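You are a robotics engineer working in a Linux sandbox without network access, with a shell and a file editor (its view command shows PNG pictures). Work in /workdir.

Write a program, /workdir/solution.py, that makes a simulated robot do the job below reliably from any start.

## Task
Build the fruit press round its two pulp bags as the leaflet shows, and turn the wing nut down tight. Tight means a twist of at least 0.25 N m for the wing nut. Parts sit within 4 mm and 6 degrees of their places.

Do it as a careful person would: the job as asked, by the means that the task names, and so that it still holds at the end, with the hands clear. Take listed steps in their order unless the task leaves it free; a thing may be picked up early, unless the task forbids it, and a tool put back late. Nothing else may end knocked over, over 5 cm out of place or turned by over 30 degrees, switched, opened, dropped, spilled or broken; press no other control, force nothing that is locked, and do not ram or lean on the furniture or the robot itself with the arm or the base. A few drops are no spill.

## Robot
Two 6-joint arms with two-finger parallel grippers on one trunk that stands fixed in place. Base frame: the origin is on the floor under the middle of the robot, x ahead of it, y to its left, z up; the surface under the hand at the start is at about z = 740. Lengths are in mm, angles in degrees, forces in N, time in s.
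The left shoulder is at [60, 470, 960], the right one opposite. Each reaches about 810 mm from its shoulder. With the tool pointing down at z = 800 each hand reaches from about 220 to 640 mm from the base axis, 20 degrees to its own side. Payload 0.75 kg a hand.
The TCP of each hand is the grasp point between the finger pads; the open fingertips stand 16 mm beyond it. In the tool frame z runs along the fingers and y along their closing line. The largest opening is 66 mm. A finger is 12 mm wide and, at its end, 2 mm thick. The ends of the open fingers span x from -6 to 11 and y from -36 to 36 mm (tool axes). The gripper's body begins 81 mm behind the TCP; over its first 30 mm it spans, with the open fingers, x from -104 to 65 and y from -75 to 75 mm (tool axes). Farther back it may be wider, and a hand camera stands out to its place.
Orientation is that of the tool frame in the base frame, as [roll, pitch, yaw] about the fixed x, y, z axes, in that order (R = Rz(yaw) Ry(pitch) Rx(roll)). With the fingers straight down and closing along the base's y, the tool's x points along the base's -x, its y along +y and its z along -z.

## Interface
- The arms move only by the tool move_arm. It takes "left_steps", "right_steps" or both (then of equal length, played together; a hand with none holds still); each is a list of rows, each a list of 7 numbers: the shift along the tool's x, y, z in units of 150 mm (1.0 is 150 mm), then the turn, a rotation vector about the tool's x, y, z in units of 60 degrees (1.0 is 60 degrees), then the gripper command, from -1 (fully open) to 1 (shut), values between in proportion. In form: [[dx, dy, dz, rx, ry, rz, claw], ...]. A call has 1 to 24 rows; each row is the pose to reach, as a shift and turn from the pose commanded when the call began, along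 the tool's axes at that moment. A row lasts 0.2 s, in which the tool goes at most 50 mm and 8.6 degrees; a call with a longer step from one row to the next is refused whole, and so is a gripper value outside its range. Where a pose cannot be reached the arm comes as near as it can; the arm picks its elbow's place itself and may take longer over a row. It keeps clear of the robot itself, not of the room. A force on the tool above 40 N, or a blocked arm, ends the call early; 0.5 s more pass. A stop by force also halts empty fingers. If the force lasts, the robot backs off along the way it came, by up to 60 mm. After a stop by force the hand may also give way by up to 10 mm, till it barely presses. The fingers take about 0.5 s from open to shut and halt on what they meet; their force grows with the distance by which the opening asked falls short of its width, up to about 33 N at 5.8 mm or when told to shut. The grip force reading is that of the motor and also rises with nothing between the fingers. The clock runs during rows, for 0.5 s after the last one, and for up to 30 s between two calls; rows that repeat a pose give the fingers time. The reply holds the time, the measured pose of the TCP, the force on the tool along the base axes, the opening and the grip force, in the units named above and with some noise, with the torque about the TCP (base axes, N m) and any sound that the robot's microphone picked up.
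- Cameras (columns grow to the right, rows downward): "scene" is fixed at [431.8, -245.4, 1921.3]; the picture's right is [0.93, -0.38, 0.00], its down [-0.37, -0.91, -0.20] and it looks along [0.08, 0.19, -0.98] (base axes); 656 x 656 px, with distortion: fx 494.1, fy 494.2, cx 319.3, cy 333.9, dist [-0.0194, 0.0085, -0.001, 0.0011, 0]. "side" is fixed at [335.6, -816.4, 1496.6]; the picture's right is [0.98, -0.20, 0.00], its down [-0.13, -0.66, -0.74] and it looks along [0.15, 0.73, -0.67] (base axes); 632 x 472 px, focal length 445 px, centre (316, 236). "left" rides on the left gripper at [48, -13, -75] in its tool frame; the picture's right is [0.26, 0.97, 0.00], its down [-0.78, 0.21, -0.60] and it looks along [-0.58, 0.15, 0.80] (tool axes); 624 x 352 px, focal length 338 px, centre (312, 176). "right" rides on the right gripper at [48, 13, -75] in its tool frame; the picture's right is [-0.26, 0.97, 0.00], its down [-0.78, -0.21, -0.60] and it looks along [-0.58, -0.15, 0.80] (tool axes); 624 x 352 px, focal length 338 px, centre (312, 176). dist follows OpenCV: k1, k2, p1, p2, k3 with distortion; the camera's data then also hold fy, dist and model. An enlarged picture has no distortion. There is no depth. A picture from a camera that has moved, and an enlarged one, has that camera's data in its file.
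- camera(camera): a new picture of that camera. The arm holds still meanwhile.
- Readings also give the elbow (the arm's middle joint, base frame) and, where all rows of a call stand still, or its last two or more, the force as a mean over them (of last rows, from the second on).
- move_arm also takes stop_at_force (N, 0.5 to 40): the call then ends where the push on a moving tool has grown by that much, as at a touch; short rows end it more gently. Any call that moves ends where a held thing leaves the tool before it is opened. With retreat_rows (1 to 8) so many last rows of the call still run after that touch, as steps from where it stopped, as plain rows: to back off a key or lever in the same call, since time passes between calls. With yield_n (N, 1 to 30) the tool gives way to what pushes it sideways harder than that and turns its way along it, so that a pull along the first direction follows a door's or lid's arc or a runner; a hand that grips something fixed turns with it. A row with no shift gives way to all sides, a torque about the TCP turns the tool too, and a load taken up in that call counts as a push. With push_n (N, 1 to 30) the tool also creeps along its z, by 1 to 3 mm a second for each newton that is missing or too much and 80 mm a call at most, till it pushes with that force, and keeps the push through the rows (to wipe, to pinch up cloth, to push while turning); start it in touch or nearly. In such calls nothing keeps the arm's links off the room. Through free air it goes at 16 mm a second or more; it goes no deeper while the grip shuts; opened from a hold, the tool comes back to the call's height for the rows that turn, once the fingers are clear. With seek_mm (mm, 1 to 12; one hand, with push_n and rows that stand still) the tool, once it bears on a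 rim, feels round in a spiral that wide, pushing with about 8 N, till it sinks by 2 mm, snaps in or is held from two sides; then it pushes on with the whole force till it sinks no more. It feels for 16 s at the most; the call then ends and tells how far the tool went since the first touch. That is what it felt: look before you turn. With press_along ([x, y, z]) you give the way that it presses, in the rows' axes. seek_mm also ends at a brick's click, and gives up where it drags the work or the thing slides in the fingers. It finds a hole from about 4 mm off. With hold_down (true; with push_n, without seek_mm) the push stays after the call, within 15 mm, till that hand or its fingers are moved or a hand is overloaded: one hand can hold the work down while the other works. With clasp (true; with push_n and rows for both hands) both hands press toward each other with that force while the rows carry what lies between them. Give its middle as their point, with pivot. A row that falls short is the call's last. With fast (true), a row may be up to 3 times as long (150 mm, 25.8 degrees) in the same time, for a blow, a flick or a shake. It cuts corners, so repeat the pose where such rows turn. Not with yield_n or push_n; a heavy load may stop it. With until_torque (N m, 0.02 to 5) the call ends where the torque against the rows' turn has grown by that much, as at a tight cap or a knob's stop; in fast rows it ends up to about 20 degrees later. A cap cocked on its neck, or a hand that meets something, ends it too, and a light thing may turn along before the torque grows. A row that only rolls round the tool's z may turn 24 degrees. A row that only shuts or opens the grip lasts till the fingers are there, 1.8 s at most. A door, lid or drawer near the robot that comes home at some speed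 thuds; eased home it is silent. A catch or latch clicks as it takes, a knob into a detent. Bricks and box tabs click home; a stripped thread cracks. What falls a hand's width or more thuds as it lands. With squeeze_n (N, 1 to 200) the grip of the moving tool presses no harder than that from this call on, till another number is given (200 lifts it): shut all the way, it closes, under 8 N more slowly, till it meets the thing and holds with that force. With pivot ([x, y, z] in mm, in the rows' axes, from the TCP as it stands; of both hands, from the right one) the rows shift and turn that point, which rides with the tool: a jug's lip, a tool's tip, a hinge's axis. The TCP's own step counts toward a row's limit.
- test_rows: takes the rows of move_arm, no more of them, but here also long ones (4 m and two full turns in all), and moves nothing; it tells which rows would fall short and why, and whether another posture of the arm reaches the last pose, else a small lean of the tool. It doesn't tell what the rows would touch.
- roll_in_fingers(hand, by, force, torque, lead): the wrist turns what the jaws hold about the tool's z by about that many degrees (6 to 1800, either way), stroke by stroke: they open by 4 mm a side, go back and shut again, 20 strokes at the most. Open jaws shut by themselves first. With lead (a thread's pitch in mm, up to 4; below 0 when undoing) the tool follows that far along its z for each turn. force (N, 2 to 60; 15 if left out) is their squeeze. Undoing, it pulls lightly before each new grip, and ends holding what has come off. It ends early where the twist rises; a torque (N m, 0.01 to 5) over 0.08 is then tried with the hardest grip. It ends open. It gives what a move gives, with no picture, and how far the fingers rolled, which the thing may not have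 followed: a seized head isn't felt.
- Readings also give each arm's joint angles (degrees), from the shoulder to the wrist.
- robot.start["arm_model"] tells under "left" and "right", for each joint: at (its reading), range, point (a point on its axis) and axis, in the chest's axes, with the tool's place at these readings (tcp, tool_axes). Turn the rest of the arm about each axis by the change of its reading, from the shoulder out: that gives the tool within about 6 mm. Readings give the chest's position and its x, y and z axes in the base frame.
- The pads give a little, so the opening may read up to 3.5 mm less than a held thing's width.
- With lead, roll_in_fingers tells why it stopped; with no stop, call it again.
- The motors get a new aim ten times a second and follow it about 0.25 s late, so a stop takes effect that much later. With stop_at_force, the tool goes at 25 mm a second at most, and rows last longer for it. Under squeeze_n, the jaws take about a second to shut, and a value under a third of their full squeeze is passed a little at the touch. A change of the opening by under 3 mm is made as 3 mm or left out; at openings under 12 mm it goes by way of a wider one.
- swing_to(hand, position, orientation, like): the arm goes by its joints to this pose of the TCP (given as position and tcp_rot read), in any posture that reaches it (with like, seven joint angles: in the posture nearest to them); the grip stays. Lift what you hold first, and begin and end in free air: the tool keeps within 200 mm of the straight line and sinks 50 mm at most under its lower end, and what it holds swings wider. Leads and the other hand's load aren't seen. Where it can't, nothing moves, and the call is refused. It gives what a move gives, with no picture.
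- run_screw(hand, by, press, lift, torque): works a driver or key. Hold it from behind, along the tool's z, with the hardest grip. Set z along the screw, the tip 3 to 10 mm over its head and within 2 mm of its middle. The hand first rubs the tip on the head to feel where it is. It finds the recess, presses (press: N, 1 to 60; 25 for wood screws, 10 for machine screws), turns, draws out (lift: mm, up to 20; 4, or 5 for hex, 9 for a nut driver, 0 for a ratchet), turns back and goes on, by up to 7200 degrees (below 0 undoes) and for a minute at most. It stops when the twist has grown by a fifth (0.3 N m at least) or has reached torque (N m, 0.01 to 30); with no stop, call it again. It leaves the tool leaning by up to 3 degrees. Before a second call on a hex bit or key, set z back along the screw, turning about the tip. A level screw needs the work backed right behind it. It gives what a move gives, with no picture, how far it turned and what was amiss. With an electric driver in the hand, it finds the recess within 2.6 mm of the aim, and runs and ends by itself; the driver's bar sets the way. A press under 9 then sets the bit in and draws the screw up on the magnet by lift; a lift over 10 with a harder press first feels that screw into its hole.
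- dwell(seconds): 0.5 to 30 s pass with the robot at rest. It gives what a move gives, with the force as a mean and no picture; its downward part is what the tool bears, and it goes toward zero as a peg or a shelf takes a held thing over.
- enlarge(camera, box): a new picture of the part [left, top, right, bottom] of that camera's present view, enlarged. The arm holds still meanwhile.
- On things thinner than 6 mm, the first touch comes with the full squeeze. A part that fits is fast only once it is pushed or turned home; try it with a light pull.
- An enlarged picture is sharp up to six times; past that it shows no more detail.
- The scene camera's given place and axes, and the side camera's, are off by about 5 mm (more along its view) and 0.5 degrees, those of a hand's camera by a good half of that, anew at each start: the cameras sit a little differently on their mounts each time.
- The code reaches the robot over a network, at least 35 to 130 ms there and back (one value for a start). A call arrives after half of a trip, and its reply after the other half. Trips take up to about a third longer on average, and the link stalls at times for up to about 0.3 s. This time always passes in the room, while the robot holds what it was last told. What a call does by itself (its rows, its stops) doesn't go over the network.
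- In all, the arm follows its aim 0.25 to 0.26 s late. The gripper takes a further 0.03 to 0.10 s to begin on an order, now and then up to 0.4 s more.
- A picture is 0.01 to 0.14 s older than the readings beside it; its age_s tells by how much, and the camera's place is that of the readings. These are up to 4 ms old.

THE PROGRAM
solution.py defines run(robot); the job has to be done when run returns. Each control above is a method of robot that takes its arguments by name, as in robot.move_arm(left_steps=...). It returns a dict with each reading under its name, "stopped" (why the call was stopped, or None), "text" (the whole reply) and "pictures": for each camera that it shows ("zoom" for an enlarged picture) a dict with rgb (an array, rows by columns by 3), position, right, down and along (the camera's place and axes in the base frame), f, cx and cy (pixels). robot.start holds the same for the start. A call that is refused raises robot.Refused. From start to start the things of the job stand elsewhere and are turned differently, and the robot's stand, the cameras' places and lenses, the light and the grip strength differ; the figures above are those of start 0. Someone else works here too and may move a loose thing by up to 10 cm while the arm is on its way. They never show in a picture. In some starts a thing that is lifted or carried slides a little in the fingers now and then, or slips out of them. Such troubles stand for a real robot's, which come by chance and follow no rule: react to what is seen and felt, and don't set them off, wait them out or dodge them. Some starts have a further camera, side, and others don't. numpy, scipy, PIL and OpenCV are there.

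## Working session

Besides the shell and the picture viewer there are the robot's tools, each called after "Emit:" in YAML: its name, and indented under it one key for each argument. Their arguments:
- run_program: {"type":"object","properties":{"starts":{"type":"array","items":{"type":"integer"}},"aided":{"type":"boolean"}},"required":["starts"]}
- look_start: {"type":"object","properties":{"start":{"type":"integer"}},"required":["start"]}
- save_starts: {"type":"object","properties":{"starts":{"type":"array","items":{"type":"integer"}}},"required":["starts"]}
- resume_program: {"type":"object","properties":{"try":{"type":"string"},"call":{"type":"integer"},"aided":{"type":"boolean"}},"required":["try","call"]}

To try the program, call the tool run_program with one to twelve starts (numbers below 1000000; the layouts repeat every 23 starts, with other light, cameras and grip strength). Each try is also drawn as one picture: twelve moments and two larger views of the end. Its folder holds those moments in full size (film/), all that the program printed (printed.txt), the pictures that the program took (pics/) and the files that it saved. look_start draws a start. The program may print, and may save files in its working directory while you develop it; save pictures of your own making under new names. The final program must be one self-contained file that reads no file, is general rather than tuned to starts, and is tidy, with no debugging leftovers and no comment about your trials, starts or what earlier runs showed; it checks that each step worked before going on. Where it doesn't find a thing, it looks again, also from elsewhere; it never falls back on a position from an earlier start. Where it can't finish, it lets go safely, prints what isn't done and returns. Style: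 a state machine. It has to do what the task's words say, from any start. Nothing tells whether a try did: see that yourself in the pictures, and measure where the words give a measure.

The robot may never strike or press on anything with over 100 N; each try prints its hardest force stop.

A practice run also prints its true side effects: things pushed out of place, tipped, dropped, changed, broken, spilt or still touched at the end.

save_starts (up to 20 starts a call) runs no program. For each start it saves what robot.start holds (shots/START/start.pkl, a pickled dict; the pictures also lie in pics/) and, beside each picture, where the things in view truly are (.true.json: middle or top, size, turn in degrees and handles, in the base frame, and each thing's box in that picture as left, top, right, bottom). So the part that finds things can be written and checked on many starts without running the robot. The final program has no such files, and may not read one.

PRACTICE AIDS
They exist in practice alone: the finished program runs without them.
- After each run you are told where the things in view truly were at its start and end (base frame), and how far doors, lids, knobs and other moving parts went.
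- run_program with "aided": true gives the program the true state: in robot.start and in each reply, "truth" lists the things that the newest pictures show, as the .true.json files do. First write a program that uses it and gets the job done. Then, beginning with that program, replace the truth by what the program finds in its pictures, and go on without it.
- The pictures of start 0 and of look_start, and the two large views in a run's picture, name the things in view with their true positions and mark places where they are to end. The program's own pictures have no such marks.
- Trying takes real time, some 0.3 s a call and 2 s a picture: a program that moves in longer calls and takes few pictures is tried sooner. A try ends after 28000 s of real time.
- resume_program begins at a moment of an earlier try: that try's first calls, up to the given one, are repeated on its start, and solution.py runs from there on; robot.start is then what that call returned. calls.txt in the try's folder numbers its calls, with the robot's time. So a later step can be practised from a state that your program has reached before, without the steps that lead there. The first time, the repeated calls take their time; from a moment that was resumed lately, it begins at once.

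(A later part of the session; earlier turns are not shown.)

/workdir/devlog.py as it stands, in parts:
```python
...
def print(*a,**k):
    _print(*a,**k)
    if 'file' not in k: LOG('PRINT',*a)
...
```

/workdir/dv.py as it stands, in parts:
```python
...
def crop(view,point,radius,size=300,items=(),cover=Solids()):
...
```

Emit:
run_program:
  starts: [600,601,602,603,604,605,606,607,608,609,610,611]

```text
start 600: the program ran to its end; ended at 1940 s after 1621 calls; force stops 1, the hardest at 40 N; side effects: none; picture: runs/035_start600/film.png
truly, at the start (base frame, mm): spindle sleeve middle [355.0, -175.0, 792.0], turned -90.0 degrees; stave middle [625.0, 399.0, 757.0], turned -146.0 degrees; stave middle [507.0, 401.0, 812.0], turned -156.0 degrees; stave middle [594.0, 446.0, 752.0], turned 90.0 degrees; stave middle [508.0, 113.0, 757.0], turned 168.0 degrees; stave middle [363.0, 22.0, 757.0], turned 168.0 degrees; stave middle [718.0, 302.0, 745.0], turned -109.0 degrees; stave middle [351.0, 327.0, 757.0], turned -47.0 degrees; stave middle [694.0, 188.0, 745.0], turned 119.0 degrees; stave middle [585.0, 328.0, 801.0], turned -180.0 degrees; stave middle [430.0, 378.0, 757.0], turned -106.0 degrees; top hoop middle [387.0, 208.0, 761.0], turned -160.0 degrees; pulp bag middle [648.0, -274.0, 793.0], turned 31.0 degrees; half-round board middle [458.0, -199.0, 763.0], turned 42.0 degrees; press block middle [322.0, -213.0, 764.0], turned -173.0 degrees; pulp bag middle [335.0, -281.0, 795.0], turned 161.0 degrees
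truly, at the end (base frame, mm): spindle sleeve middle [520.0, -21.0, 858.0], turned 86.0 degrees; stave middle [487.0, 27.0, 852.0], turned -54.0 degrees; stave middle [575.0, -3.0, 852.0], turned -162.0 degrees; stave middle [520.0, -79.0, 852.0], turned 89.0 degrees; stave middle [575.0, -39.0, 852.0], turned 162.0 degrees; stave middle [554.0, 26.0, 852.0], turned -127.0 degrees; stave middle [465.0, -2.0, 852.0], turned -19.0 degrees; stave middle [486.0, -68.0, 852.0], turned -126.0 degrees; stave middle [464.0, -38.0, 852.0], turned -162.0 degrees; stave middle [554.0, -68.0, 852.0], turned 126.0 degrees; stave middle [520.0, 37.0, 852.0], turned -90.0 degrees; top hoop middle [520.0, -20.0, 905.0], turned 99.0 degrees; pulp bag middle [549.0, -19.0, 861.0], turned 90.0 degrees; half-round board middle [520.0, 9.0, 915.0], turned -1.0 degrees; press block middle [500.0, -21.0, 938.0], turned 88.0 degrees; pulp bag middle [490.0, -22.0, 861.0], turned 90.0 degrees
PUT: the stave does not show clearly in the hand
PUT: the stave does not show clearly in the hand
PUT: the stave does not show clearly in the hand
PICK: the block does not come up: the right arm stopped: stopped in row 7 (right hand): the held thing left the tool; the commanded pose is now the measured one
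The press is built and the wing nut is tight.

start 601: the program ran to its end; ended at 1918 s after 1576 calls; force stops 0; side effects: none; picture: runs/035_start601/film.png
truly, at the start (base frame, mm): spindle sleeve middle [355.0, -75.0, 792.0], turned -90.0 degrees; stave middle [685.0, 262.0, 751.0], turned -180.0 degrees; stave middle [559.0, 264.0, 781.0], turned 145.0 degrees; stave middle [600.0, 472.0, 757.0], turned 176.0 degrees; stave middle [332.0, 161.0, 757.0], turned -23.0 degrees; stave middle [427.0, 433.0, 757.0], turned 169.0 degrees; stave middle [536.0, 591.0, 745.0], turned 10.0 degrees; stave middle [462.0, 538.0, 753.0], turned 90.0 degrees; stave middle [690.0, 328.0, 751.0], turned 0.0 degrees; stave middle [523.0, 464.0, 812.0], turned -55.0 degrees; stave middle [334.0, 99.0, 757.0], turned -27.0 degrees; top hoop middle [347.0, 305.0, 761.0], turned -31.0 degrees; pulp bag middle [646.0, -117.0, 793.0], turned 167.0 degrees; half-round board middle [497.0, -101.0, 763.0], turned 103.0 degrees; press block middle [645.0, -240.0, 762.0], turned 8.0 degrees; pulp bag middle [554.0, -287.0, 795.0], turned -92.0 degrees
truly, at the end (base frame, mm): spindle sleeve middle [520.0, 80.0, 858.0], turned 0.0 degrees; stave middle [487.0, 33.0, 852.0], turned -126.0 degrees; stave middle [576.0, 98.0, 852.0], turned 18.0 degrees; stave middle [521.0, 22.0, 852.0], turned -90.0 degrees; stave middle [465.0, 98.0, 852.0], turned -18.0 degrees; stave middle [487.0, 127.0, 852.0], turned -54.0 degrees; stave middle [521.0, 138.0, 852.0], turned 90.0 degrees; stave middle [555.0, 127.0, 852.0], turned -126.0 degrees; stave middle [554.0, 33.0, 852.0], turned 126.0 degrees; stave middle [576.0, 62.0, 852.0], turned -18.0 degrees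; stave middle [465.0, 62.0, 852.0], turned 18.0 degrees; top hoop middle [520.0, 81.0, 905.0], turned -90.0 degrees; pulp bag middle [490.0, 80.0, 861.0], turned -91.0 degrees; half-round board middle [522.0, 108.0, 915.0], turned 178.0 degrees; press block middle [545.0, 79.0, 938.0], turned 88.0 degrees; pulp bag middle [550.0, 76.0, 861.0], turned -92.0 degrees
PICK: the stave does not come up: the left arm stopped: stopped in row 5 (left hand): the held thing left the tool; the commanded pose is now the measured one
HAND_OVER: the board has left the left hand
The press is built and the wing nut is tight.

start 602: the program ran to its end; ended at 1996 s after 1486 calls; force stops 0; side effects: none; picture: runs/035_start602/film.png
truly, at the start (base frame, mm): spindle sleeve middle [355.0, -175.0, 792.0], turned -90.0 degrees; stave middle [601.0, 107.0, 757.0], turned -175.0 degrees; stave middle [296.0, 111.0, 752.0], turned 0.0 degrees; stave middle [525.0, 217.0, 812.0], turned -111.0 degrees; stave middle [432.0, 168.0, 757.0], turned 174.0 degrees; stave middle [340.0, 135.0, 757.0], turned 174.0 degrees; stave middle [696.0, 422.0, 745.0], turned -63.0 degrees; stave middle [644.0, 86.0, 800.0], turned 174.0 degrees; stave middle [584.0, 422.0, 755.0], turned 90.0 degrees; stave middle [561.0, 150.0, 812.0], turned -22.0 degrees; stave middle [708.0, 298.0, 745.0], turned 161.0 degrees; top hoop middle [388.0, 308.0, 761.0], turned -124.0 degrees; pulp bag middle [624.0, -213.0, 795.0], turned 114.0 degrees; half-round board middle [325.0, -51.0, 763.0], turned -165.0 degrees; press block middle [322.0, -119.0, 764.0], turned -173.0 degrees; pulp bag middle [696.0, -335.0, 760.0], turned 99.0 degrees
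truly, at the end (base frame, mm): spindle sleeve middle [520.0, -20.0, 858.0], turned -132.0 degrees; stave middle [465.0, -2.0, 852.0], turned -18.0 degrees; stave middle [465.0, -37.0, 852.0], turned 18.0 degrees; stave middle [555.0, 27.0, 852.0], turned -126.0 degrees; stave middle [521.0, 38.0, 852.0], turned -89.0 degrees; stave middle [520.0, -77.0, 852.0], turned 90.0 degrees; stave middle [487.0, 27.0, 852.0], turned -54.0 degrees; stave middle [576.0, -38.0, 852.0], turned 162.0 degrees; stave middle [554.0, -66.0, 852.0], turned 126.0 degrees; stave middle [576.0, -2.0, 852.0], turned 17.0 degrees; stave middle [487.0, -66.0, 852.0], turned 54.0 degrees; top hoop middle [519.0, -19.0, 905.0], turned -123.0 degrees; pulp bag middle [550.0, -17.0, 861.0], turned 89.0 degrees; half-round board middle [518.0, -48.0, 915.0], turned 0.0 degrees; press block middle [499.0, -19.0, 938.0], turned 89.0 degrees; pulp bag middle [490.0, -20.0, 861.0], turned 90.0 degrees
PICK: the stave is not where it was
The press is built and the wing nut is tight.

start 603: the program ran to its end; ended at 1942 s after 1532 calls; force stops 0; side effects: none; picture: runs/035_start603/film.png
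truly, at the start (base frame, mm): spindle sleeve middle [405.0, -225.0, 792.0], turned -90.0 degrees; stave middle [532.0, 369.0, 755.0], turned -90.0 degrees; stave middle [633.0, 406.0, 757.0], turned -90.0 degrees; stave middle [575.0, 323.0, 757.0], turned 130.0 degrees; stave middle [448.0, 278.0, 757.0], turned -156.0 degrees; stave middle [374.0, -9.0, 757.0], turned 13.0 degrees; stave middle [580.0, 147.0, 781.0], turned -94.0 degrees; stave middle [446.0, 359.0, 757.0], turned -90.0 degrees; stave middle [394.0, 56.0, 757.0], turned 14.0 degrees; stave middle [656.0, 358.0, 758.0], turned -90.0 degrees; stave middle [525.0, 65.0, 757.0], turned 171.0 degrees; top hoop middle [445.0, 180.0, 761.0], turned -90.0 degrees; pulp bag middle [662.0, -282.0, 795.0], turned 5.0 degrees; half-round board middle [560.0, -265.0, 763.0], turned -90.0 degrees; press block middle [496.0, -232.0, 764.0], turned 99.0 degrees; pulp bag middle [699.0, -444.0, 793.0], turned 30.0 degrees
truly, at the end (base frame, mm): spindle sleeve middle [570.0, -70.0, 858.0], turned 114.0 degrees; stave middle [604.0, -117.0, 852.0], turned -54.0 degrees; stave middle [570.0, -128.0, 852.0], turned 90.0 degrees; stave middle [515.0, -52.0, 852.0], turned -19.0 degrees; stave middle [536.0, -118.0, 852.0], turned -126.0 degrees; stave middle [604.0, -24.0, 852.0], turned -126.0 degrees; stave middle [570.0, -12.0, 852.0], turned -90.0 degrees; stave middle [625.0, -89.0, 852.0], turned -18.0 degrees; stave middle [625.0, -53.0, 852.0], turned -162.0 degrees; stave middle [536.0, -23.0, 852.0], turned -54.0 degrees; stave middle [515.0, -88.0, 852.0], turned 18.0 degrees; top hoop middle [570.0, -71.0, 905.0], turned -54.0 degrees; pulp bag middle [539.0, -72.0, 861.0], turned 92.0 degrees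; half-round board middle [569.0, -102.0, 915.0], turned 179.0 degrees; press block middle [591.0, -73.0, 938.0], turned 88.0 degrees; pulp bag middle [603.0, -71.0, 861.0], turned -89.0 degrees
PICK: the stave does not come up: the left arm stopped: stopped in row 7 (left hand): the held thing left the tool; the commanded pose is now the measured one
PICK: the stave does not come up: the left arm stopped: stopped in row 6 (left hand): the held thing left the tool; the commanded pose is now the measured one
PICK: the stave does not come up: the left arm stopped: stopped in row 5 (left hand): the held thing left the tool; the commanded pose is now the measured one
The press is built and the wing nut is tight.

start 604: the program ran to its end; ended at 1629 s after 1245 calls; force stops 0; side effects: none; picture: runs/035_start604/film.png
truly, at the start (base frame, mm): spindle sleeve middle [355.0, -175.0, 792.0], turned -90.0 degrees; stave middle [397.0, 127.0, 812.0], turned -51.0 degrees; stave middle [455.0, 110.0, 757.0], turned 170.0 degrees; stave middle [516.0, 403.0, 757.0], turned -109.0 degrees; stave middle [496.0, 234.0, 812.0], turned 24.0 degrees; stave middle [340.0, 22.0, 757.0], turned 37.0 degrees; stave middle [626.0, 111.0, 812.0], turned 85.0 degrees; stave middle [513.0, 180.0, 812.0], turned 90.0 degrees; stave middle [315.0, 106.0, 757.0], turned -14.0 degrees; stave middle [454.0, 379.0, 757.0], turned -130.0 degrees; stave middle [714.0, 390.0, 745.0], turned -47.0 degrees; top hoop middle [395.0, 230.0, 761.0], turned -90.0 degrees; pulp bag middle [595.0, -215.0, 795.0], turned -90.0 degrees; half-round board middle [510.0, -215.0, 763.0], turned -90.0 degrees; press block middle [367.0, -235.0, 764.0], turned -11.0 degrees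; pulp bag middle [607.0, -378.0, 795.0], turned 49.0 degrees
truly, at the end (base frame, mm): spindle sleeve middle [521.0, -19.0, 858.0], turned 56.0 degrees; stave middle [576.0, -38.0, 852.0], turned -19.0 degrees; stave middle [465.0, -2.0, 852.0], turned -18.0 degrees; stave middle [520.0, -77.0, 852.0], turned -91.0 degrees; stave middle [520.0, 38.0, 852.0], turned 90.0 degrees; stave middle [486.0, -66.0, 852.0], turned 54.0 degrees; stave middle [575.0, -2.0, 852.0], turned 18.0 degrees; stave middle [554.0, 27.0, 852.0], turned 54.0 degrees; stave middle [554.0, -67.0, 852.0], turned -54.0 degrees; stave middle [486.0, 27.0, 852.0], turned 126.0 degrees; stave middle [465.0, -37.0, 852.0], turned -162.0 degrees; top hoop middle [520.0, -19.0, 905.0], turned -109.0 degrees; pulp bag middle [492.0, -19.0, 861.0], turned -90.0 degrees; half-round board middle [522.0, 10.0, 915.0], turned -4.0 degrees; press block middle [544.0, -22.0, 938.0], turned -94.0 degrees; pulp bag middle [553.0, -21.0, 861.0], turned 90.0 degrees
The press is built and the wing nut is tight.

start 605: the program ran to its end; ended at 2334 s after 1827 calls; force stops 0; side effects: none; picture: runs/035_start605/film.png
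truly, at the start (base frame, mm): spindle sleeve middle [355.0, -175.0, 792.0], turned -90.0 degrees; stave middle [620.0, 362.0, 764.0], turned 87.0 degrees; stave middle [525.0, 284.0, 812.0], turned -90.0 degrees; stave middle [489.0, 110.0, 757.0], turned 173.0 degrees; stave middle [459.0, 398.0, 757.0], turned -103.0 degrees; stave middle [356.0, 64.0, 757.0], turned 173.0 degrees; stave middle [598.0, 117.0, 757.0], turned 179.0 degrees; stave middle [389.0, 113.0, 757.0], turned 173.0 degrees; stave middle [700.0, 326.0, 745.0], turned -37.0 degrees; stave middle [654.0, 420.0, 754.0], turned 0.0 degrees; stave middle [639.0, 259.0, 756.0], turned 0.0 degrees; top hoop middle [393.0, 258.0, 761.0], turned 72.0 degrees; pulp bag middle [619.0, -228.0, 795.0], turned -160.0 degrees; half-round board middle [497.0, -230.0, 763.0], turned -119.0 degrees; press block middle [430.0, -215.0, 764.0], turned -90.0 degrees; pulp bag middle [694.0, -369.0, 760.0], turned 105.0 degrees
truly, at the end (base frame, mm): spindle sleeve middle [521.0, -19.0, 858.0], turned -118.0 degrees; stave middle [554.0, -67.0, 852.0], turned -54.0 degrees; stave middle [555.0, 27.0, 852.0], turned -126.0 degrees; stave middle [576.0, -2.0, 852.0], turned -162.0 degrees; stave middle [521.0, 39.0, 852.0], turned -90.0 degrees; stave middle [521.0, -78.0, 852.0], turned 90.0 degrees; stave middle [486.0, -66.0, 852.0], turned -126.0 degrees; stave middle [486.0, 27.0, 852.0], turned -54.0 degrees; stave middle [465.0, -37.0, 852.0], turned 18.0 degrees; stave middle [575.0, -38.0, 852.0], turned -19.0 degrees; stave middle [465.0, -2.0, 852.0], turned -18.0 degrees; top hoop middle [519.0, -19.0, 905.0], turned 152.0 degrees; pulp bag middle [553.0, -17.0, 861.0], turned -87.0 degrees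; half-round board middle [522.0, -49.0, 915.0], turned 180.0 degrees; press block middle [542.0, -21.0, 938.0], turned -90.0 degrees; pulp bag middle [492.0, -20.0, 861.0], turned 90.0 degrees
PICK: the stave is not where it was
PICK: the left hand meets something on its way to the stave
PICK: the left hand did not get hold of the stave
PUT: the bag does not go into its place
PUT: the bag does not go into its place
PICK: the block does not come up: the right arm stopped: stopped in row 7 (right hand): the held thing left the tool; the commanded pose is now the measured one
The press is built and the wing nut is tight.

start 606: the program ran to its end; ended at 1738 s after 1358 calls; force stops 0; side effects: none; picture: runs/035_start606/film.png
truly, at the start (base frame, mm): spindle sleeve middle [355.0, -75.0, 792.0], turned -90.0 degrees; stave middle [491.0, 516.0, 756.0], turned -90.0 degrees; stave middle [360.0, 194.0, 757.0], turned 170.0 degrees; stave middle [407.0, 430.0, 812.0], turned -27.0 degrees; stave middle [587.0, 261.0, 781.0], turned 113.0 degrees; stave middle [589.0, 434.0, 801.0], turned 90.0 degrees; stave middle [625.0, 447.0, 757.0], turned -173.0 degrees; stave middle [452.0, 458.0, 757.0], turned 171.0 degrees; stave middle [631.0, 531.0, 745.0], turned -98.0 degrees; stave middle [619.0, -53.0, 757.0], turned 171.0 degrees; stave middle [528.0, 592.0, 755.0], turned -179.0 degrees; top hoop middle [395.0, 330.0, 761.0], turned -90.0 degrees; pulp bag middle [607.0, -134.0, 795.0], turned 44.0 degrees; half-round board middle [455.0, -147.0, 763.0], turned 175.0 degrees; press block middle [321.0, 26.0, 764.0], turned 59.0 degrees; pulp bag middle [652.0, -234.0, 792.0], turned 167.0 degrees
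truly, at the end (base frame, mm): spindle sleeve middle [520.0, 80.0, 858.0], turned 96.0 degrees; stave middle [554.0, 32.0, 852.0], turned -54.0 degrees; stave middle [520.0, 22.0, 852.0], turned -90.0 degrees; stave middle [554.0, 127.0, 852.0], turned -125.0 degrees; stave middle [575.0, 98.0, 852.0], turned 18.0 degrees; stave middle [575.0, 62.0, 852.0], turned -18.0 degrees; stave middle [486.0, 127.0, 852.0], turned -54.0 degrees; stave middle [486.0, 33.0, 852.0], turned -126.0 degrees; stave middle [465.0, 98.0, 852.0], turned 162.0 degrees; stave middle [465.0, 62.0, 852.0], turned 18.0 degrees; stave middle [520.0, 138.0, 852.0], turned 90.0 degrees; top hoop middle [521.0, 80.0, 905.0], turned 164.0 degrees; pulp bag middle [488.0, 82.0, 861.0], turned 89.0 degrees; half-round board middle [522.0, 109.0, 915.0], turned 179.0 degrees; press block middle [542.0, 79.0, 938.0], turned 89.0 degrees; pulp bag middle [553.0, 78.0, 861.0], turned -92.0 degrees
PICK: the stave is not where it was
PICK: the right hand meets something on its way to the stave
The press is built and the wing nut is tight.

start 607: the program ran to its end; ended at 1890 s after 1478 calls; force stops 0; side effects: none; picture: runs/035_start607/film.png
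truly, at the start (base frame, mm): spindle sleeve middle [355.0, -175.0, 792.0], turned -90.0 degrees; stave middle [598.0, 493.0, 745.0], turned -173.0 degrees; stave middle [398.0, 447.0, 745.0], turned 78.0 degrees; stave middle [435.0, 197.0, 776.0], turned 141.0 degrees; stave middle [538.0, 396.0, 812.0], turned 147.0 degrees; stave middle [357.0, 86.0, 757.0], turned 171.0 degrees; stave middle [639.0, 386.0, 756.0], turned 180.0 degrees; stave middle [485.0, 364.0, 757.0], turned -144.0 degrees; stave middle [521.0, 116.0, 757.0], turned 171.0 degrees; stave middle [565.0, 326.0, 812.0], turned 0.0 degrees; stave middle [409.0, 357.0, 757.0], turned 175.0 degrees; top hoop middle [395.0, 230.0, 761.0], turned -90.0 degrees; pulp bag middle [672.0, -156.0, 763.0], turned -32.0 degrees; half-round board middle [510.0, -215.0, 763.0], turned -90.0 degrees; press block middle [570.0, -286.0, 764.0], turned 100.0 degrees; pulp bag middle [604.0, -439.0, 795.0], turned 96.0 degrees
truly, at the end (base frame, mm): spindle sleeve middle [520.0, -21.0, 858.0], turned 128.0 degrees; stave middle [465.0, -38.0, 852.0], turned 17.0 degrees; stave middle [465.0, -2.0, 852.0], turned 162.0 degrees; stave middle [486.0, -67.0, 852.0], turned 54.0 degrees; stave middle [575.0, -2.0, 852.0], turned 18.0 degrees; stave middle [520.0, -78.0, 852.0], turned 90.0 degrees; stave middle [554.0, -67.0, 852.0], turned -54.0 degrees; stave middle [520.0, 38.0, 852.0], turned -90.0 degrees; stave middle [575.0, -38.0, 852.0], turned 162.0 degrees; stave middle [554.0, 27.0, 852.0], turned 54.0 degrees; stave middle [486.0, 27.0, 852.0], turned -54.0 degrees; top hoop middle [519.0, -19.0, 905.0], turned 177.0 degrees; pulp bag middle [490.0, -17.0, 861.0], turned 90.0 degrees; half-round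 board middle [520.0, 11.0, 915.0], turned -1.0 degrees; press block middle [542.0, -21.0, 938.0], turned 89.0 degrees; pulp bag middle [551.0, -23.0, 861.0], turned -91.0 degrees
The press is built and the wing nut is tight.

start 608: the program ran to its end; ended at 1799 s after 1422 calls; force stops 0; side effects: none; picture: runs/035_start608/film.png
truly, at the start (base frame, mm): spindle sleeve middle [355.0, -175.0, 792.0], turned -90.0 degrees; stave middle [410.0, 370.0, 757.0], turned -150.0 degrees; stave middle [378.0, 114.0, 757.0], turned 174.0 degrees; stave middle [332.0, 9.0, 757.0], turned -10.0 degrees; stave middle [480.0, 233.0, 812.0], turned -29.0 degrees; stave middle [487.0, 122.0, 757.0], turned 174.0 degrees; stave middle [528.0, 471.0, 745.0], turned 4.0 degrees; stave middle [683.0, 153.0, 752.0], turned 180.0 degrees; stave middle [709.0, 340.0, 745.0], turned -61.0 degrees; stave middle [643.0, 418.0, 752.0], turned -108.0 degrees; stave middle [483.0, 332.0, 757.0], turned 174.0 degrees; top hoop middle [350.0, 227.0, 761.0], turned 13.0 degrees; pulp bag middle [583.0, -280.0, 795.0], turned 82.0 degrees; half-round board middle [510.0, -215.0, 763.0], turned -90.0 degrees; press block middle [438.0, -232.0, 764.0], turned 104.0 degrees; pulp bag middle [552.0, -513.0, 760.0], turned 176.0 degrees
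truly, at the end (base frame, mm): spindle sleeve middle [520.0, -20.0, 858.0], turned 129.0 degrees; stave middle [520.0, 38.0, 852.0], turned -90.0 degrees; stave middle [486.0, -66.0, 852.0], turned -126.0 degrees; stave middle [554.0, 28.0, 852.0], turned -126.0 degrees; stave middle [575.0, -2.0, 852.0], turned -163.0 degrees; stave middle [576.0, -38.0, 852.0], turned -18.0 degrees; stave middle [486.0, 27.0, 852.0], turned 126.0 degrees; stave middle [554.0, -66.0, 852.0], turned 125.0 degrees; stave middle [465.0, -2.0, 852.0], turned -18.0 degrees; stave middle [465.0, -38.0, 852.0], turned 18.0 degrees; stave middle [520.0, -78.0, 852.0], turned 90.0 degrees; top hoop middle [519.0, -18.0, 905.0], turned 33.0 degrees; pulp bag middle [552.0, -18.0, 861.0], turned 89.0 degrees; half-round board middle [520.0, 12.0, 915.0], turned -1.0 degrees; press block middle [499.0, -19.0, 938.0], turned 89.0 degrees; pulp bag middle [491.0, -18.0, 861.0], turned -90.0 degrees
PICK: the stave is not where it was
PUT: the right arm has run into something
EXAMINE: the right arm did not get where it was sent
The press is built and the wing nut is tight.

start 609: the program ran to its end; ended at 1613 s after 1149 calls; force stops 0; side effects: none; picture: runs/035_start609/film.png
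truly, at the start (base frame, mm): spindle sleeve middle [355.0, -175.0, 792.0], turned -90.0 degrees; stave middle [611.0, 269.0, 812.0], turned -81.0 degrees; stave middle [369.0, 340.0, 757.0], turned 171.0 degrees; stave middle [359.0, -17.0, 757.0], turned 167.0 degrees; stave middle [420.0, 118.0, 757.0], turned 171.0 degrees; stave middle [521.0, 356.0, 812.0], turned 19.0 degrees; stave middle [432.0, 345.0, 812.0], turned 114.0 degrees; stave middle [658.0, 330.0, 765.0], turned -180.0 degrees; stave middle [558.0, 356.0, 767.0], turned 180.0 degrees; stave middle [627.0, 384.0, 759.0], turned -180.0 degrees; stave middle [486.0, 405.0, 757.0], turned -100.0 degrees; top hoop middle [395.0, 230.0, 761.0], turned -90.0 degrees; pulp bag middle [553.0, -204.0, 795.0], turned 122.0 degrees; half-round board middle [516.0, -463.0, 760.0], turned -8.0 degrees; press block middle [408.0, -177.0, 764.0], turned -66.0 degrees; pulp bag middle [587.0, -352.0, 795.0], turned -87.0 degrees
truly, at the end (base frame, mm): spindle sleeve middle [520.0, -20.0, 858.0], turned 1.0 degrees; stave middle [576.0, -37.0, 852.0], turned 162.0 degrees; stave middle [465.0, -2.0, 852.0], turned -18.0 degrees; stave middle [465.0, -37.0, 852.0], turned 18.0 degrees; stave middle [486.0, -66.0, 852.0], turned 54.0 degrees; stave middle [575.0, -2.0, 852.0], turned 18.0 degrees; stave middle [554.0, 27.0, 852.0], turned 54.0 degrees; stave middle [554.0, -67.0, 852.0], turned -54.0 degrees; stave middle [520.0, 38.0, 852.0], turned 90.0 degrees; stave middle [486.0, 27.0, 852.0], turned -54.0 degrees; stave middle [520.0, -78.0, 852.0], turned -90.0 degrees; top hoop middle [521.0, -18.0, 905.0], turned 99.0 degrees; pulp bag middle [552.0, -21.0, 861.0], turned 88.0 degrees; half-round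 board middle [519.0, 10.0, 915.0], turned -1.0 degrees; press block middle [501.0, -20.0, 938.0], turned -91.0 degrees; pulp bag middle [490.0, -19.0, 861.0], turned 90.0 degrees
PICK: the left hand did not get hold of the stave
PUT: the right arm has run into something
EXAMINE: the right arm did not get where it was sent
The press is built and the wing nut is tight.

start 610: the program ran to its end; ended at 1796 s after 1411 calls; force stops 0; side effects: none; picture: runs/035_start610/film.png
truly, at the start (base frame, mm): spindle sleeve middle [355.0, -175.0, 792.0], turned -90.0 degrees; stave middle [421.0, 158.0, 757.0], turned 172.0 degrees; stave middle [617.0, 132.0, 812.0], turned 102.0 degrees; stave middle [333.0, 87.0, 757.0], turned -86.0 degrees; stave middle [552.0, 408.0, 812.0], turned 173.0 degrees; stave middle [529.0, 163.0, 781.0], turned 163.0 degrees; stave middle [587.0, 406.0, 812.0], turned 171.0 degrees; stave middle [480.0, 303.0, 767.0], turned 77.0 degrees; stave middle [477.0, 335.0, 757.0], turned 80.0 degrees; stave middle [543.0, 361.0, 812.0], turned 137.0 degrees; stave middle [364.0, -28.0, 757.0], turned -104.0 degrees; top hoop middle [350.0, 301.0, 761.0], turned 23.0 degrees; pulp bag middle [604.0, -351.0, 795.0], turned 8.0 degrees; half-round board middle [510.0, -215.0, 763.0], turned -90.0 degrees; press block middle [344.0, -380.0, 764.0], turned 1.0 degrees; pulp bag middle [410.0, -308.0, 795.0], turned 4.0 degrees
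truly, at the end (base frame, mm): spindle sleeve middle [520.0, -20.0, 858.0], turned 160.0 degrees; stave middle [486.0, -67.0, 852.0], turned 53.0 degrees; stave middle [575.0, -2.0, 852.0], turned 18.0 degrees; stave middle [520.0, -77.0, 852.0], turned 90.0 degrees; stave middle [520.0, 38.0, 852.0], turned -90.0 degrees; stave middle [576.0, -38.0, 852.0], turned 162.0 degrees; stave middle [486.0, 27.0, 852.0], turned 126.0 degrees; stave middle [554.0, -67.0, 852.0], turned 127.0 degrees; stave middle [465.0, -38.0, 852.0], turned 18.0 degrees; stave middle [554.0, 27.0, 852.0], turned 54.0 degrees; stave middle [465.0, -2.0, 852.0], turned -18.0 degrees; top hoop middle [521.0, -19.0, 905.0], turned -103.0 degrees; pulp bag middle [488.0, -19.0, 861.0], turned 91.0 degrees; half-round board middle [520.0, 10.0, 915.0], turned 0.0 degrees; press block middle [543.0, -19.0, 938.0], turned -91.0 degrees; pulp bag middle [550.0, -22.0, 861.0], turned -90.0 degrees
PUT: the stave has moved in the hand
CHOOSE: no stave is in view
PICK: the board is not where it was
PICK: the board is not where it was
The press is built and the wing nut is tight.

start 611: the program ran to its end; ended at 1974 s after 1594 calls; force stops 0; side effects: none; picture: runs/035_start611/film.png
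truly, at the start (base frame, mm): spindle sleeve middle [405.0, -75.0, 792.0], turned -90.0 degrees; stave middle [682.0, 258.0, 812.0], turned 113.0 degrees; stave middle [392.0, 169.0, 757.0], turned -164.0 degrees; stave middle [480.0, 272.0, 776.0], turned 122.0 degrees; stave middle [617.0, 493.0, 757.0], turned -136.0 degrees; stave middle [443.0, 451.0, 757.0], turned 174.0 degrees; stave middle [549.0, 592.0, 755.0], turned -177.0 degrees; stave middle [663.0, 442.0, 800.0], turned 93.0 degrees; stave middle [588.0, 256.0, 781.0], turned 135.0 degrees; stave middle [489.0, 212.0, 757.0], turned 174.0 degrees; stave middle [529.0, 452.0, 757.0], turned 175.0 degrees; top hoop middle [445.0, 330.0, 761.0], turned -90.0 degrees; pulp bag middle [657.0, -137.0, 795.0], turned -29.0 degrees; half-round board middle [410.0, -362.0, 759.0], turned 180.0 degrees; press block middle [373.0, 21.0, 764.0], turned -146.0 degrees; pulp bag middle [499.0, -227.0, 795.0], turned 17.0 degrees
truly, at the end (base frame, mm): spindle sleeve middle [571.0, 80.0, 858.0], turned 74.0 degrees; stave middle [625.0, 62.0, 852.0], turned 162.0 degrees; stave middle [536.0, 127.0, 852.0], turned -54.0 degrees; stave middle [604.0, 33.0, 852.0], turned -54.0 degrees; stave middle [570.0, 138.0, 852.0], turned -90.0 degrees; stave middle [570.0, 22.0, 852.0], turned 90.0 degrees; stave middle [604.0, 127.0, 852.0], turned 54.0 degrees; stave middle [515.0, 62.0, 852.0], turned 19.0 degrees; stave middle [625.0, 98.0, 852.0], turned 18.0 degrees; stave middle [536.0, 33.0, 852.0], turned -126.0 degrees; stave middle [515.0, 98.0, 852.0], turned -18.0 degrees; top hoop middle [571.0, 80.0, 905.0], turned -155.0 degrees; pulp bag middle [539.0, 80.0, 861.0], turned 91.0 degrees; half-round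 board middle [570.0, 111.0, 915.0], turned -180.0 degrees; press block middle [373.0, 21.0, 764.0], turned -146.0 degrees; pulp bag middle [601.0, 79.0, 861.0], turned -90.0 degrees
PICK: the stave does not come up: the left arm stopped: stopped in row 5 (left hand): the held thing left the tool; the commanded pose is now the measured one
PUT: the left arm stopped: stopped in row 24 (left hand): the held thing left the tool; the commanded pose is now the measured one
CHOOSE: no board can be taken
CHOOSE: no board can be taken
CHOOSE: no board can be taken
CHOOSE: no board can be taken
CHOOSE: no board can be taken
CHOOSE: no board can be taken
CHOOSE: no board can be taken
CHOOSE: no board can be taken
CHOOSE: no board can be taken
CHOOSE: no board can be taken
Not done: fit the board, fit the block, fit the block, fit the plate, fit the nut, tighten the wing nut
```

```bash
cd /workdir; ls runs/035_start611 runs/035_start611/film; python - <<'EOF'
from PIL import Image
import glob
for s in (600,611):
    for f in sorted(glob.glob(f'runs/035_start{s}/film/*'))[-3:]: print(f,Image.open(f).size)
print(Image.open('runs/035_start600/film.png').size)
EOF
grep -n "left the tool" runs/035_start611/calls.txt | cut -c1-200; tail -3 runs/035_start611/calls.txt | cut -c1-200
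```

```text
runs/035_start611:
calls.txt
film
film.png
pics
printed.txt
solution.py

runs/035_start611/film:
00_0s.png
01_57s.png
02_129s.png
03_199s.png
04_310s.png
05_430s.png
06_670s.png
07_903s.png
08_1118s.png
09_1380s.png
10_1615s.png
11_1974s.png
runs/035_start600/film/09_1359s.png (640, 400)
runs/035_start600/film/10_1589s.png (640, 400)
runs/035_start600/film/11_1940s.png (640, 400)
runs/035_start611/film/09_1380s.png (640, 400)
runs/035_start611/film/10_1615s.png (640, 400)
runs/035_start611/film/11_1974s.png (640, 400)
(1280, 1000)
1591 1971.0 s move_arm
1592 1971.1 s camera
1593 1974.2 s move_arm
```

View /workdir/runs/035_start611/film.png

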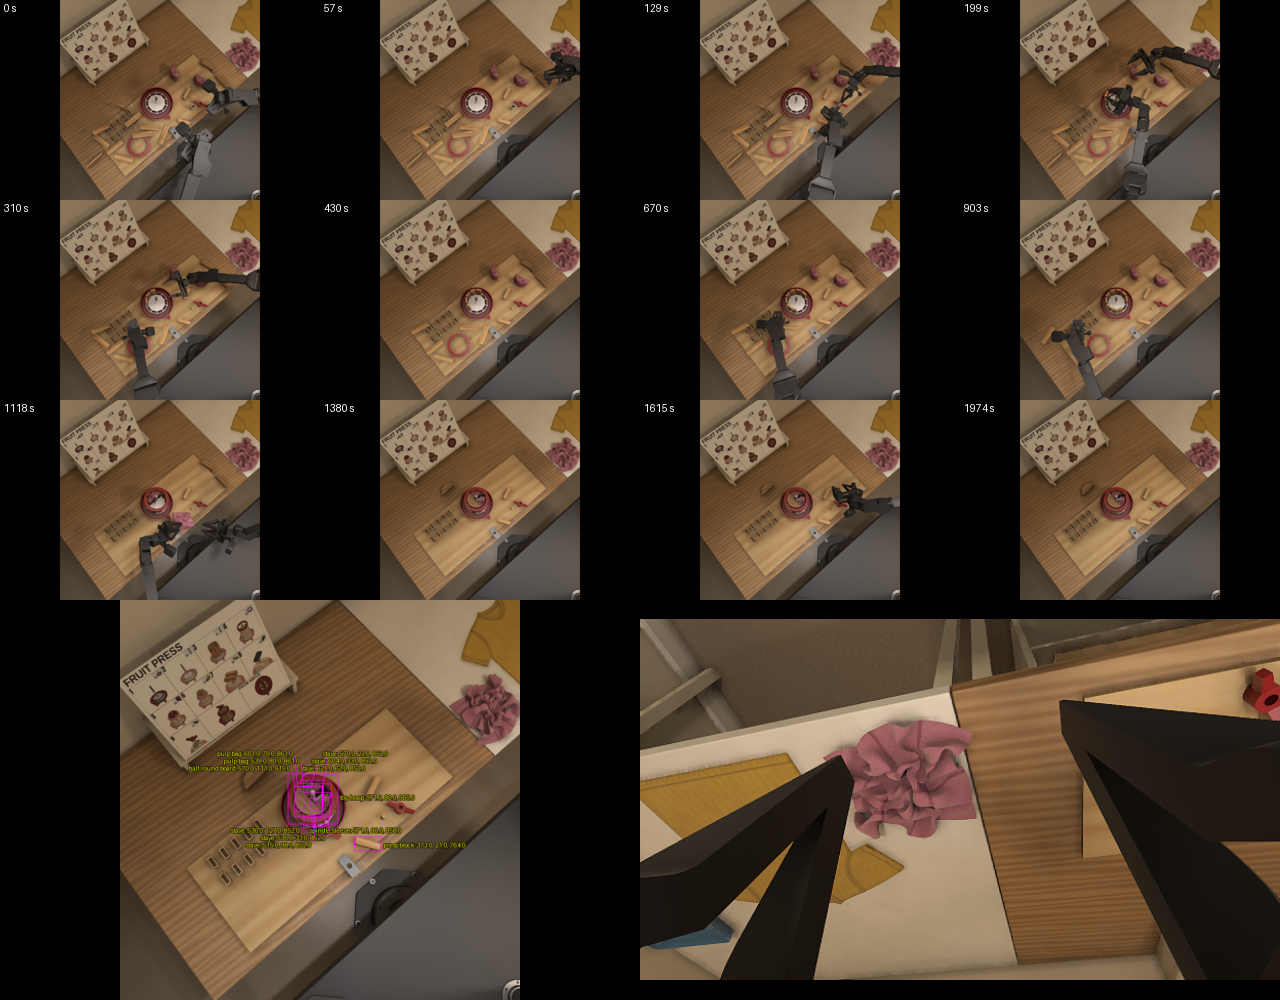

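```bash
cd /workdir && python - <<'EOF'
import glob,json,cv2,numpy as np
from PIL import Image
tiles=[]
for s in range(600,612):
    fs=sorted(glob.glob(f'runs/035_start{s}/pics/*.png'),key=lambda f:int(f.split('/')[-1].split('_')[0]))
    hand=[f for f in fs if f.endswith(('left.png','right.png'))]
    film=Image.open(f'runs/035_start{s}/film.png').crop((120,600,520,1000)).resize((320,320))
    last=Image.open(sorted(glob.glob(f'runs/035_start{s}/film/*'))[-1]).crop((120,0,520,400)).resize((330,330))
    t=np.array(last.convert('RGB')).copy(); cv2.putText(t,str(s),(4,18),0,0.6,(255,255,255),2); tiles.append(t)
Image.fromarray(np.vstack([np.hstack(tiles[i:i+4]) for i in (0,4,8)])).save('tmp/ends035.png')
tiles=[]
for s in range(600,611):
    fs=sorted(glob.glob(f'runs/035_start{s}/pics/*.png'),key=lambda f:int(f.split('/')[-1].split('_')[0]))
    hand=[f for f in fs if f.endswith(('left.png','right.png'))]
    t=np.array(Image.open(hand[-2]).convert('RGB').resize((468,264))).copy(); cv2.putText(t,str(s),(4,18),0,0.6,(255,255,255),2); tiles.append(t)
tiles.append(0*t)
Image.fromarray(np.vstack([np.hstack(tiles[i:i+3]) for i in (0,3,6,9)])).save('tmp/nuts035.png')
EOF
sed -n '/^def twist_nut/,$p' src/75_nut.py; head -12 src/75_nut.py; cat src/55_leaflet.py; tail -12 runs/035_start604/calls.txt
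```

```text
def twist_nut(cell, careful):
    """Grips the nut's hub and twists it as far as the hand can go; it should be careful if the nut is snug.
    Gives the angle that the nut went, and whether it is now snug and tight. It is snug when, at the end of
    its thread, the jaws slide on the hub, and tight when it holds out against jaws that bear on its wings."""
    arm, grasp, way, angle = plan_twisting(cell, careful)
    nut, angles = cell.built[-1], np.arange(4, angle + 0.1, 1.2 if careful else (angle - 4) / 22)
    turns, askew = turn(Z, -angles), azimuth(grasp[:3, 1]) % 180 - 90
    arm.set_jaws(44)
    sweep = [*arm.follow(nut.pose @ turns[::4] @ grasp, way.q[0]), *way.q]
    cell.travel(arm, way.q[-1], sweep)
    watch_nut(cell, arm, sweep, way.q[1])
    arm.glide(shift(way.shifts[0]) @ nut.pose @ grasp)
    look_at_nut(cell, 0)
    start = shift(nut.middle) @ turn(Z, azimuth(nut.pose[:, 0]))
    arm.settle(shift(way.shifts[0]) @ start @ grasp, PAD, 3.0, 3, 1.0)
    arm.glide(start @ grasp, pace=10)
    arm.settle(start @ grasp, PAD, 1.2)
    arm.set_jaws(0)
    if abs(arm.opening - 34) > 6:
        raise Trouble("the hand did not get hold of the nut")
    gripped = arm.tool
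    resisted = wring(cell, arm, start @ turns @ inv(start) @ gripped, careful & (angles > ON_WINGS + askew))
    turned = -twist(arm.tool @ inv(gripped))[5]
    if resisted or careful or arm.opening > 35:
        arm.glide(start @ turn(Z, 4) @ inv(start) @ arm.tool, free=False)
    arm.set_jaws(max(arm.opening, 34) + 12)
    back_off(cell, arm, [Z])
    went = look_at_nut(cell, turned)
    snug = thread_left(cell) < 1 and (resisted or turned - went > 5)
    slid = turned - went - askew
    return went, snug, snug and (slid > ON_WINGS if resisted else careful and slid > HARD_ON_WINGS)


# ---------------------------------------------------------------- turning the wing nut

CRANK_RADIUS, CRANK_HEIGHT = 36.0, 11.5
# The height of the nut's middle at the end of the thread, and how much thread one stroke of cranking may need.
SEAT, STROKE = 976.35, 1.45
# The twist asked for (N m), with a margin over what counts as tight, and the most that friction adds to its reading.
TIGHT, FRICTION = 0.4, 0.35
# How far the hand twists at a time: freely; near the end of the thread, where it could turn the whole press; with care.
LONG_TWIST, SHORT_TWIST, CAREFUL_TWIST = 70.0, 40.0, 50.0
# Having slid round the hub by the first angle, the jaws may bear on the wings; by the second, they bear hard.


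# ---------------------------------------------------------------- the leaflet

def about_spindle(angle, radius, height):
    return turn(Z, angle) @ shift((radius, 0, height))


LEAFLET = [
    Job(SLEEVE, about_spindle(0, 0, 858), 164, [(3, 0), (25, -1.5), (50, -4)], 0.8),
    *(Job(STAVE, about_spindle(angle, 58.3, 852), 27, [(2, 0), (12, -1), (16, -3)], 0.7)
      for angle in (18, -18, 54, -54, 90, -90, 126, -126, 162, -162)),
    Job(HOOP, about_spindle(0, 0, 907), 15, [(7, 0), (9, -1.5)], 0.8),
    *(Job(BAG, about_spindle(angle, 31.2, 861), 99, [(28, 0), (36, -1), (48, -3)], 1.0) for angle in (0, 180)),
    *(Job(BOARD, about_spindle(angle, 30.2, 915), 13, [(1, 0), (4, -1), (7, -2.5)], 0.8) for angle in (90, -90)),
    *(Job(BLOCK, about_spindle(angle, 21.5, 938), 3, [(0, 0)], 0.8) for angle in (0, 180)),
    Job(PLATE, about_spindle(0, 0, 956), 32, [(0, 0), (5, -1)], 0.8),
    Job(NUT, about_spindle(np.arange(0, 180, 30), 0, 987.2), 8, [(2, 0)], 0.6),
]
1232 1612.1 s enlarge
1233 1613.2 s move_arm
1234 1613.4 s enlarge
1235 1614.8 s move_arm
1236 1616.0 s move_arm
1237 1618.0 s move_arm
1238 1618.1 s enlarge
1239 1618.4 s camera
1240 1620.5 s move_arm
1241 1621.8 s swing_to
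1242 1625.2 s move_arm
1243 1629.2 s move_arm
```

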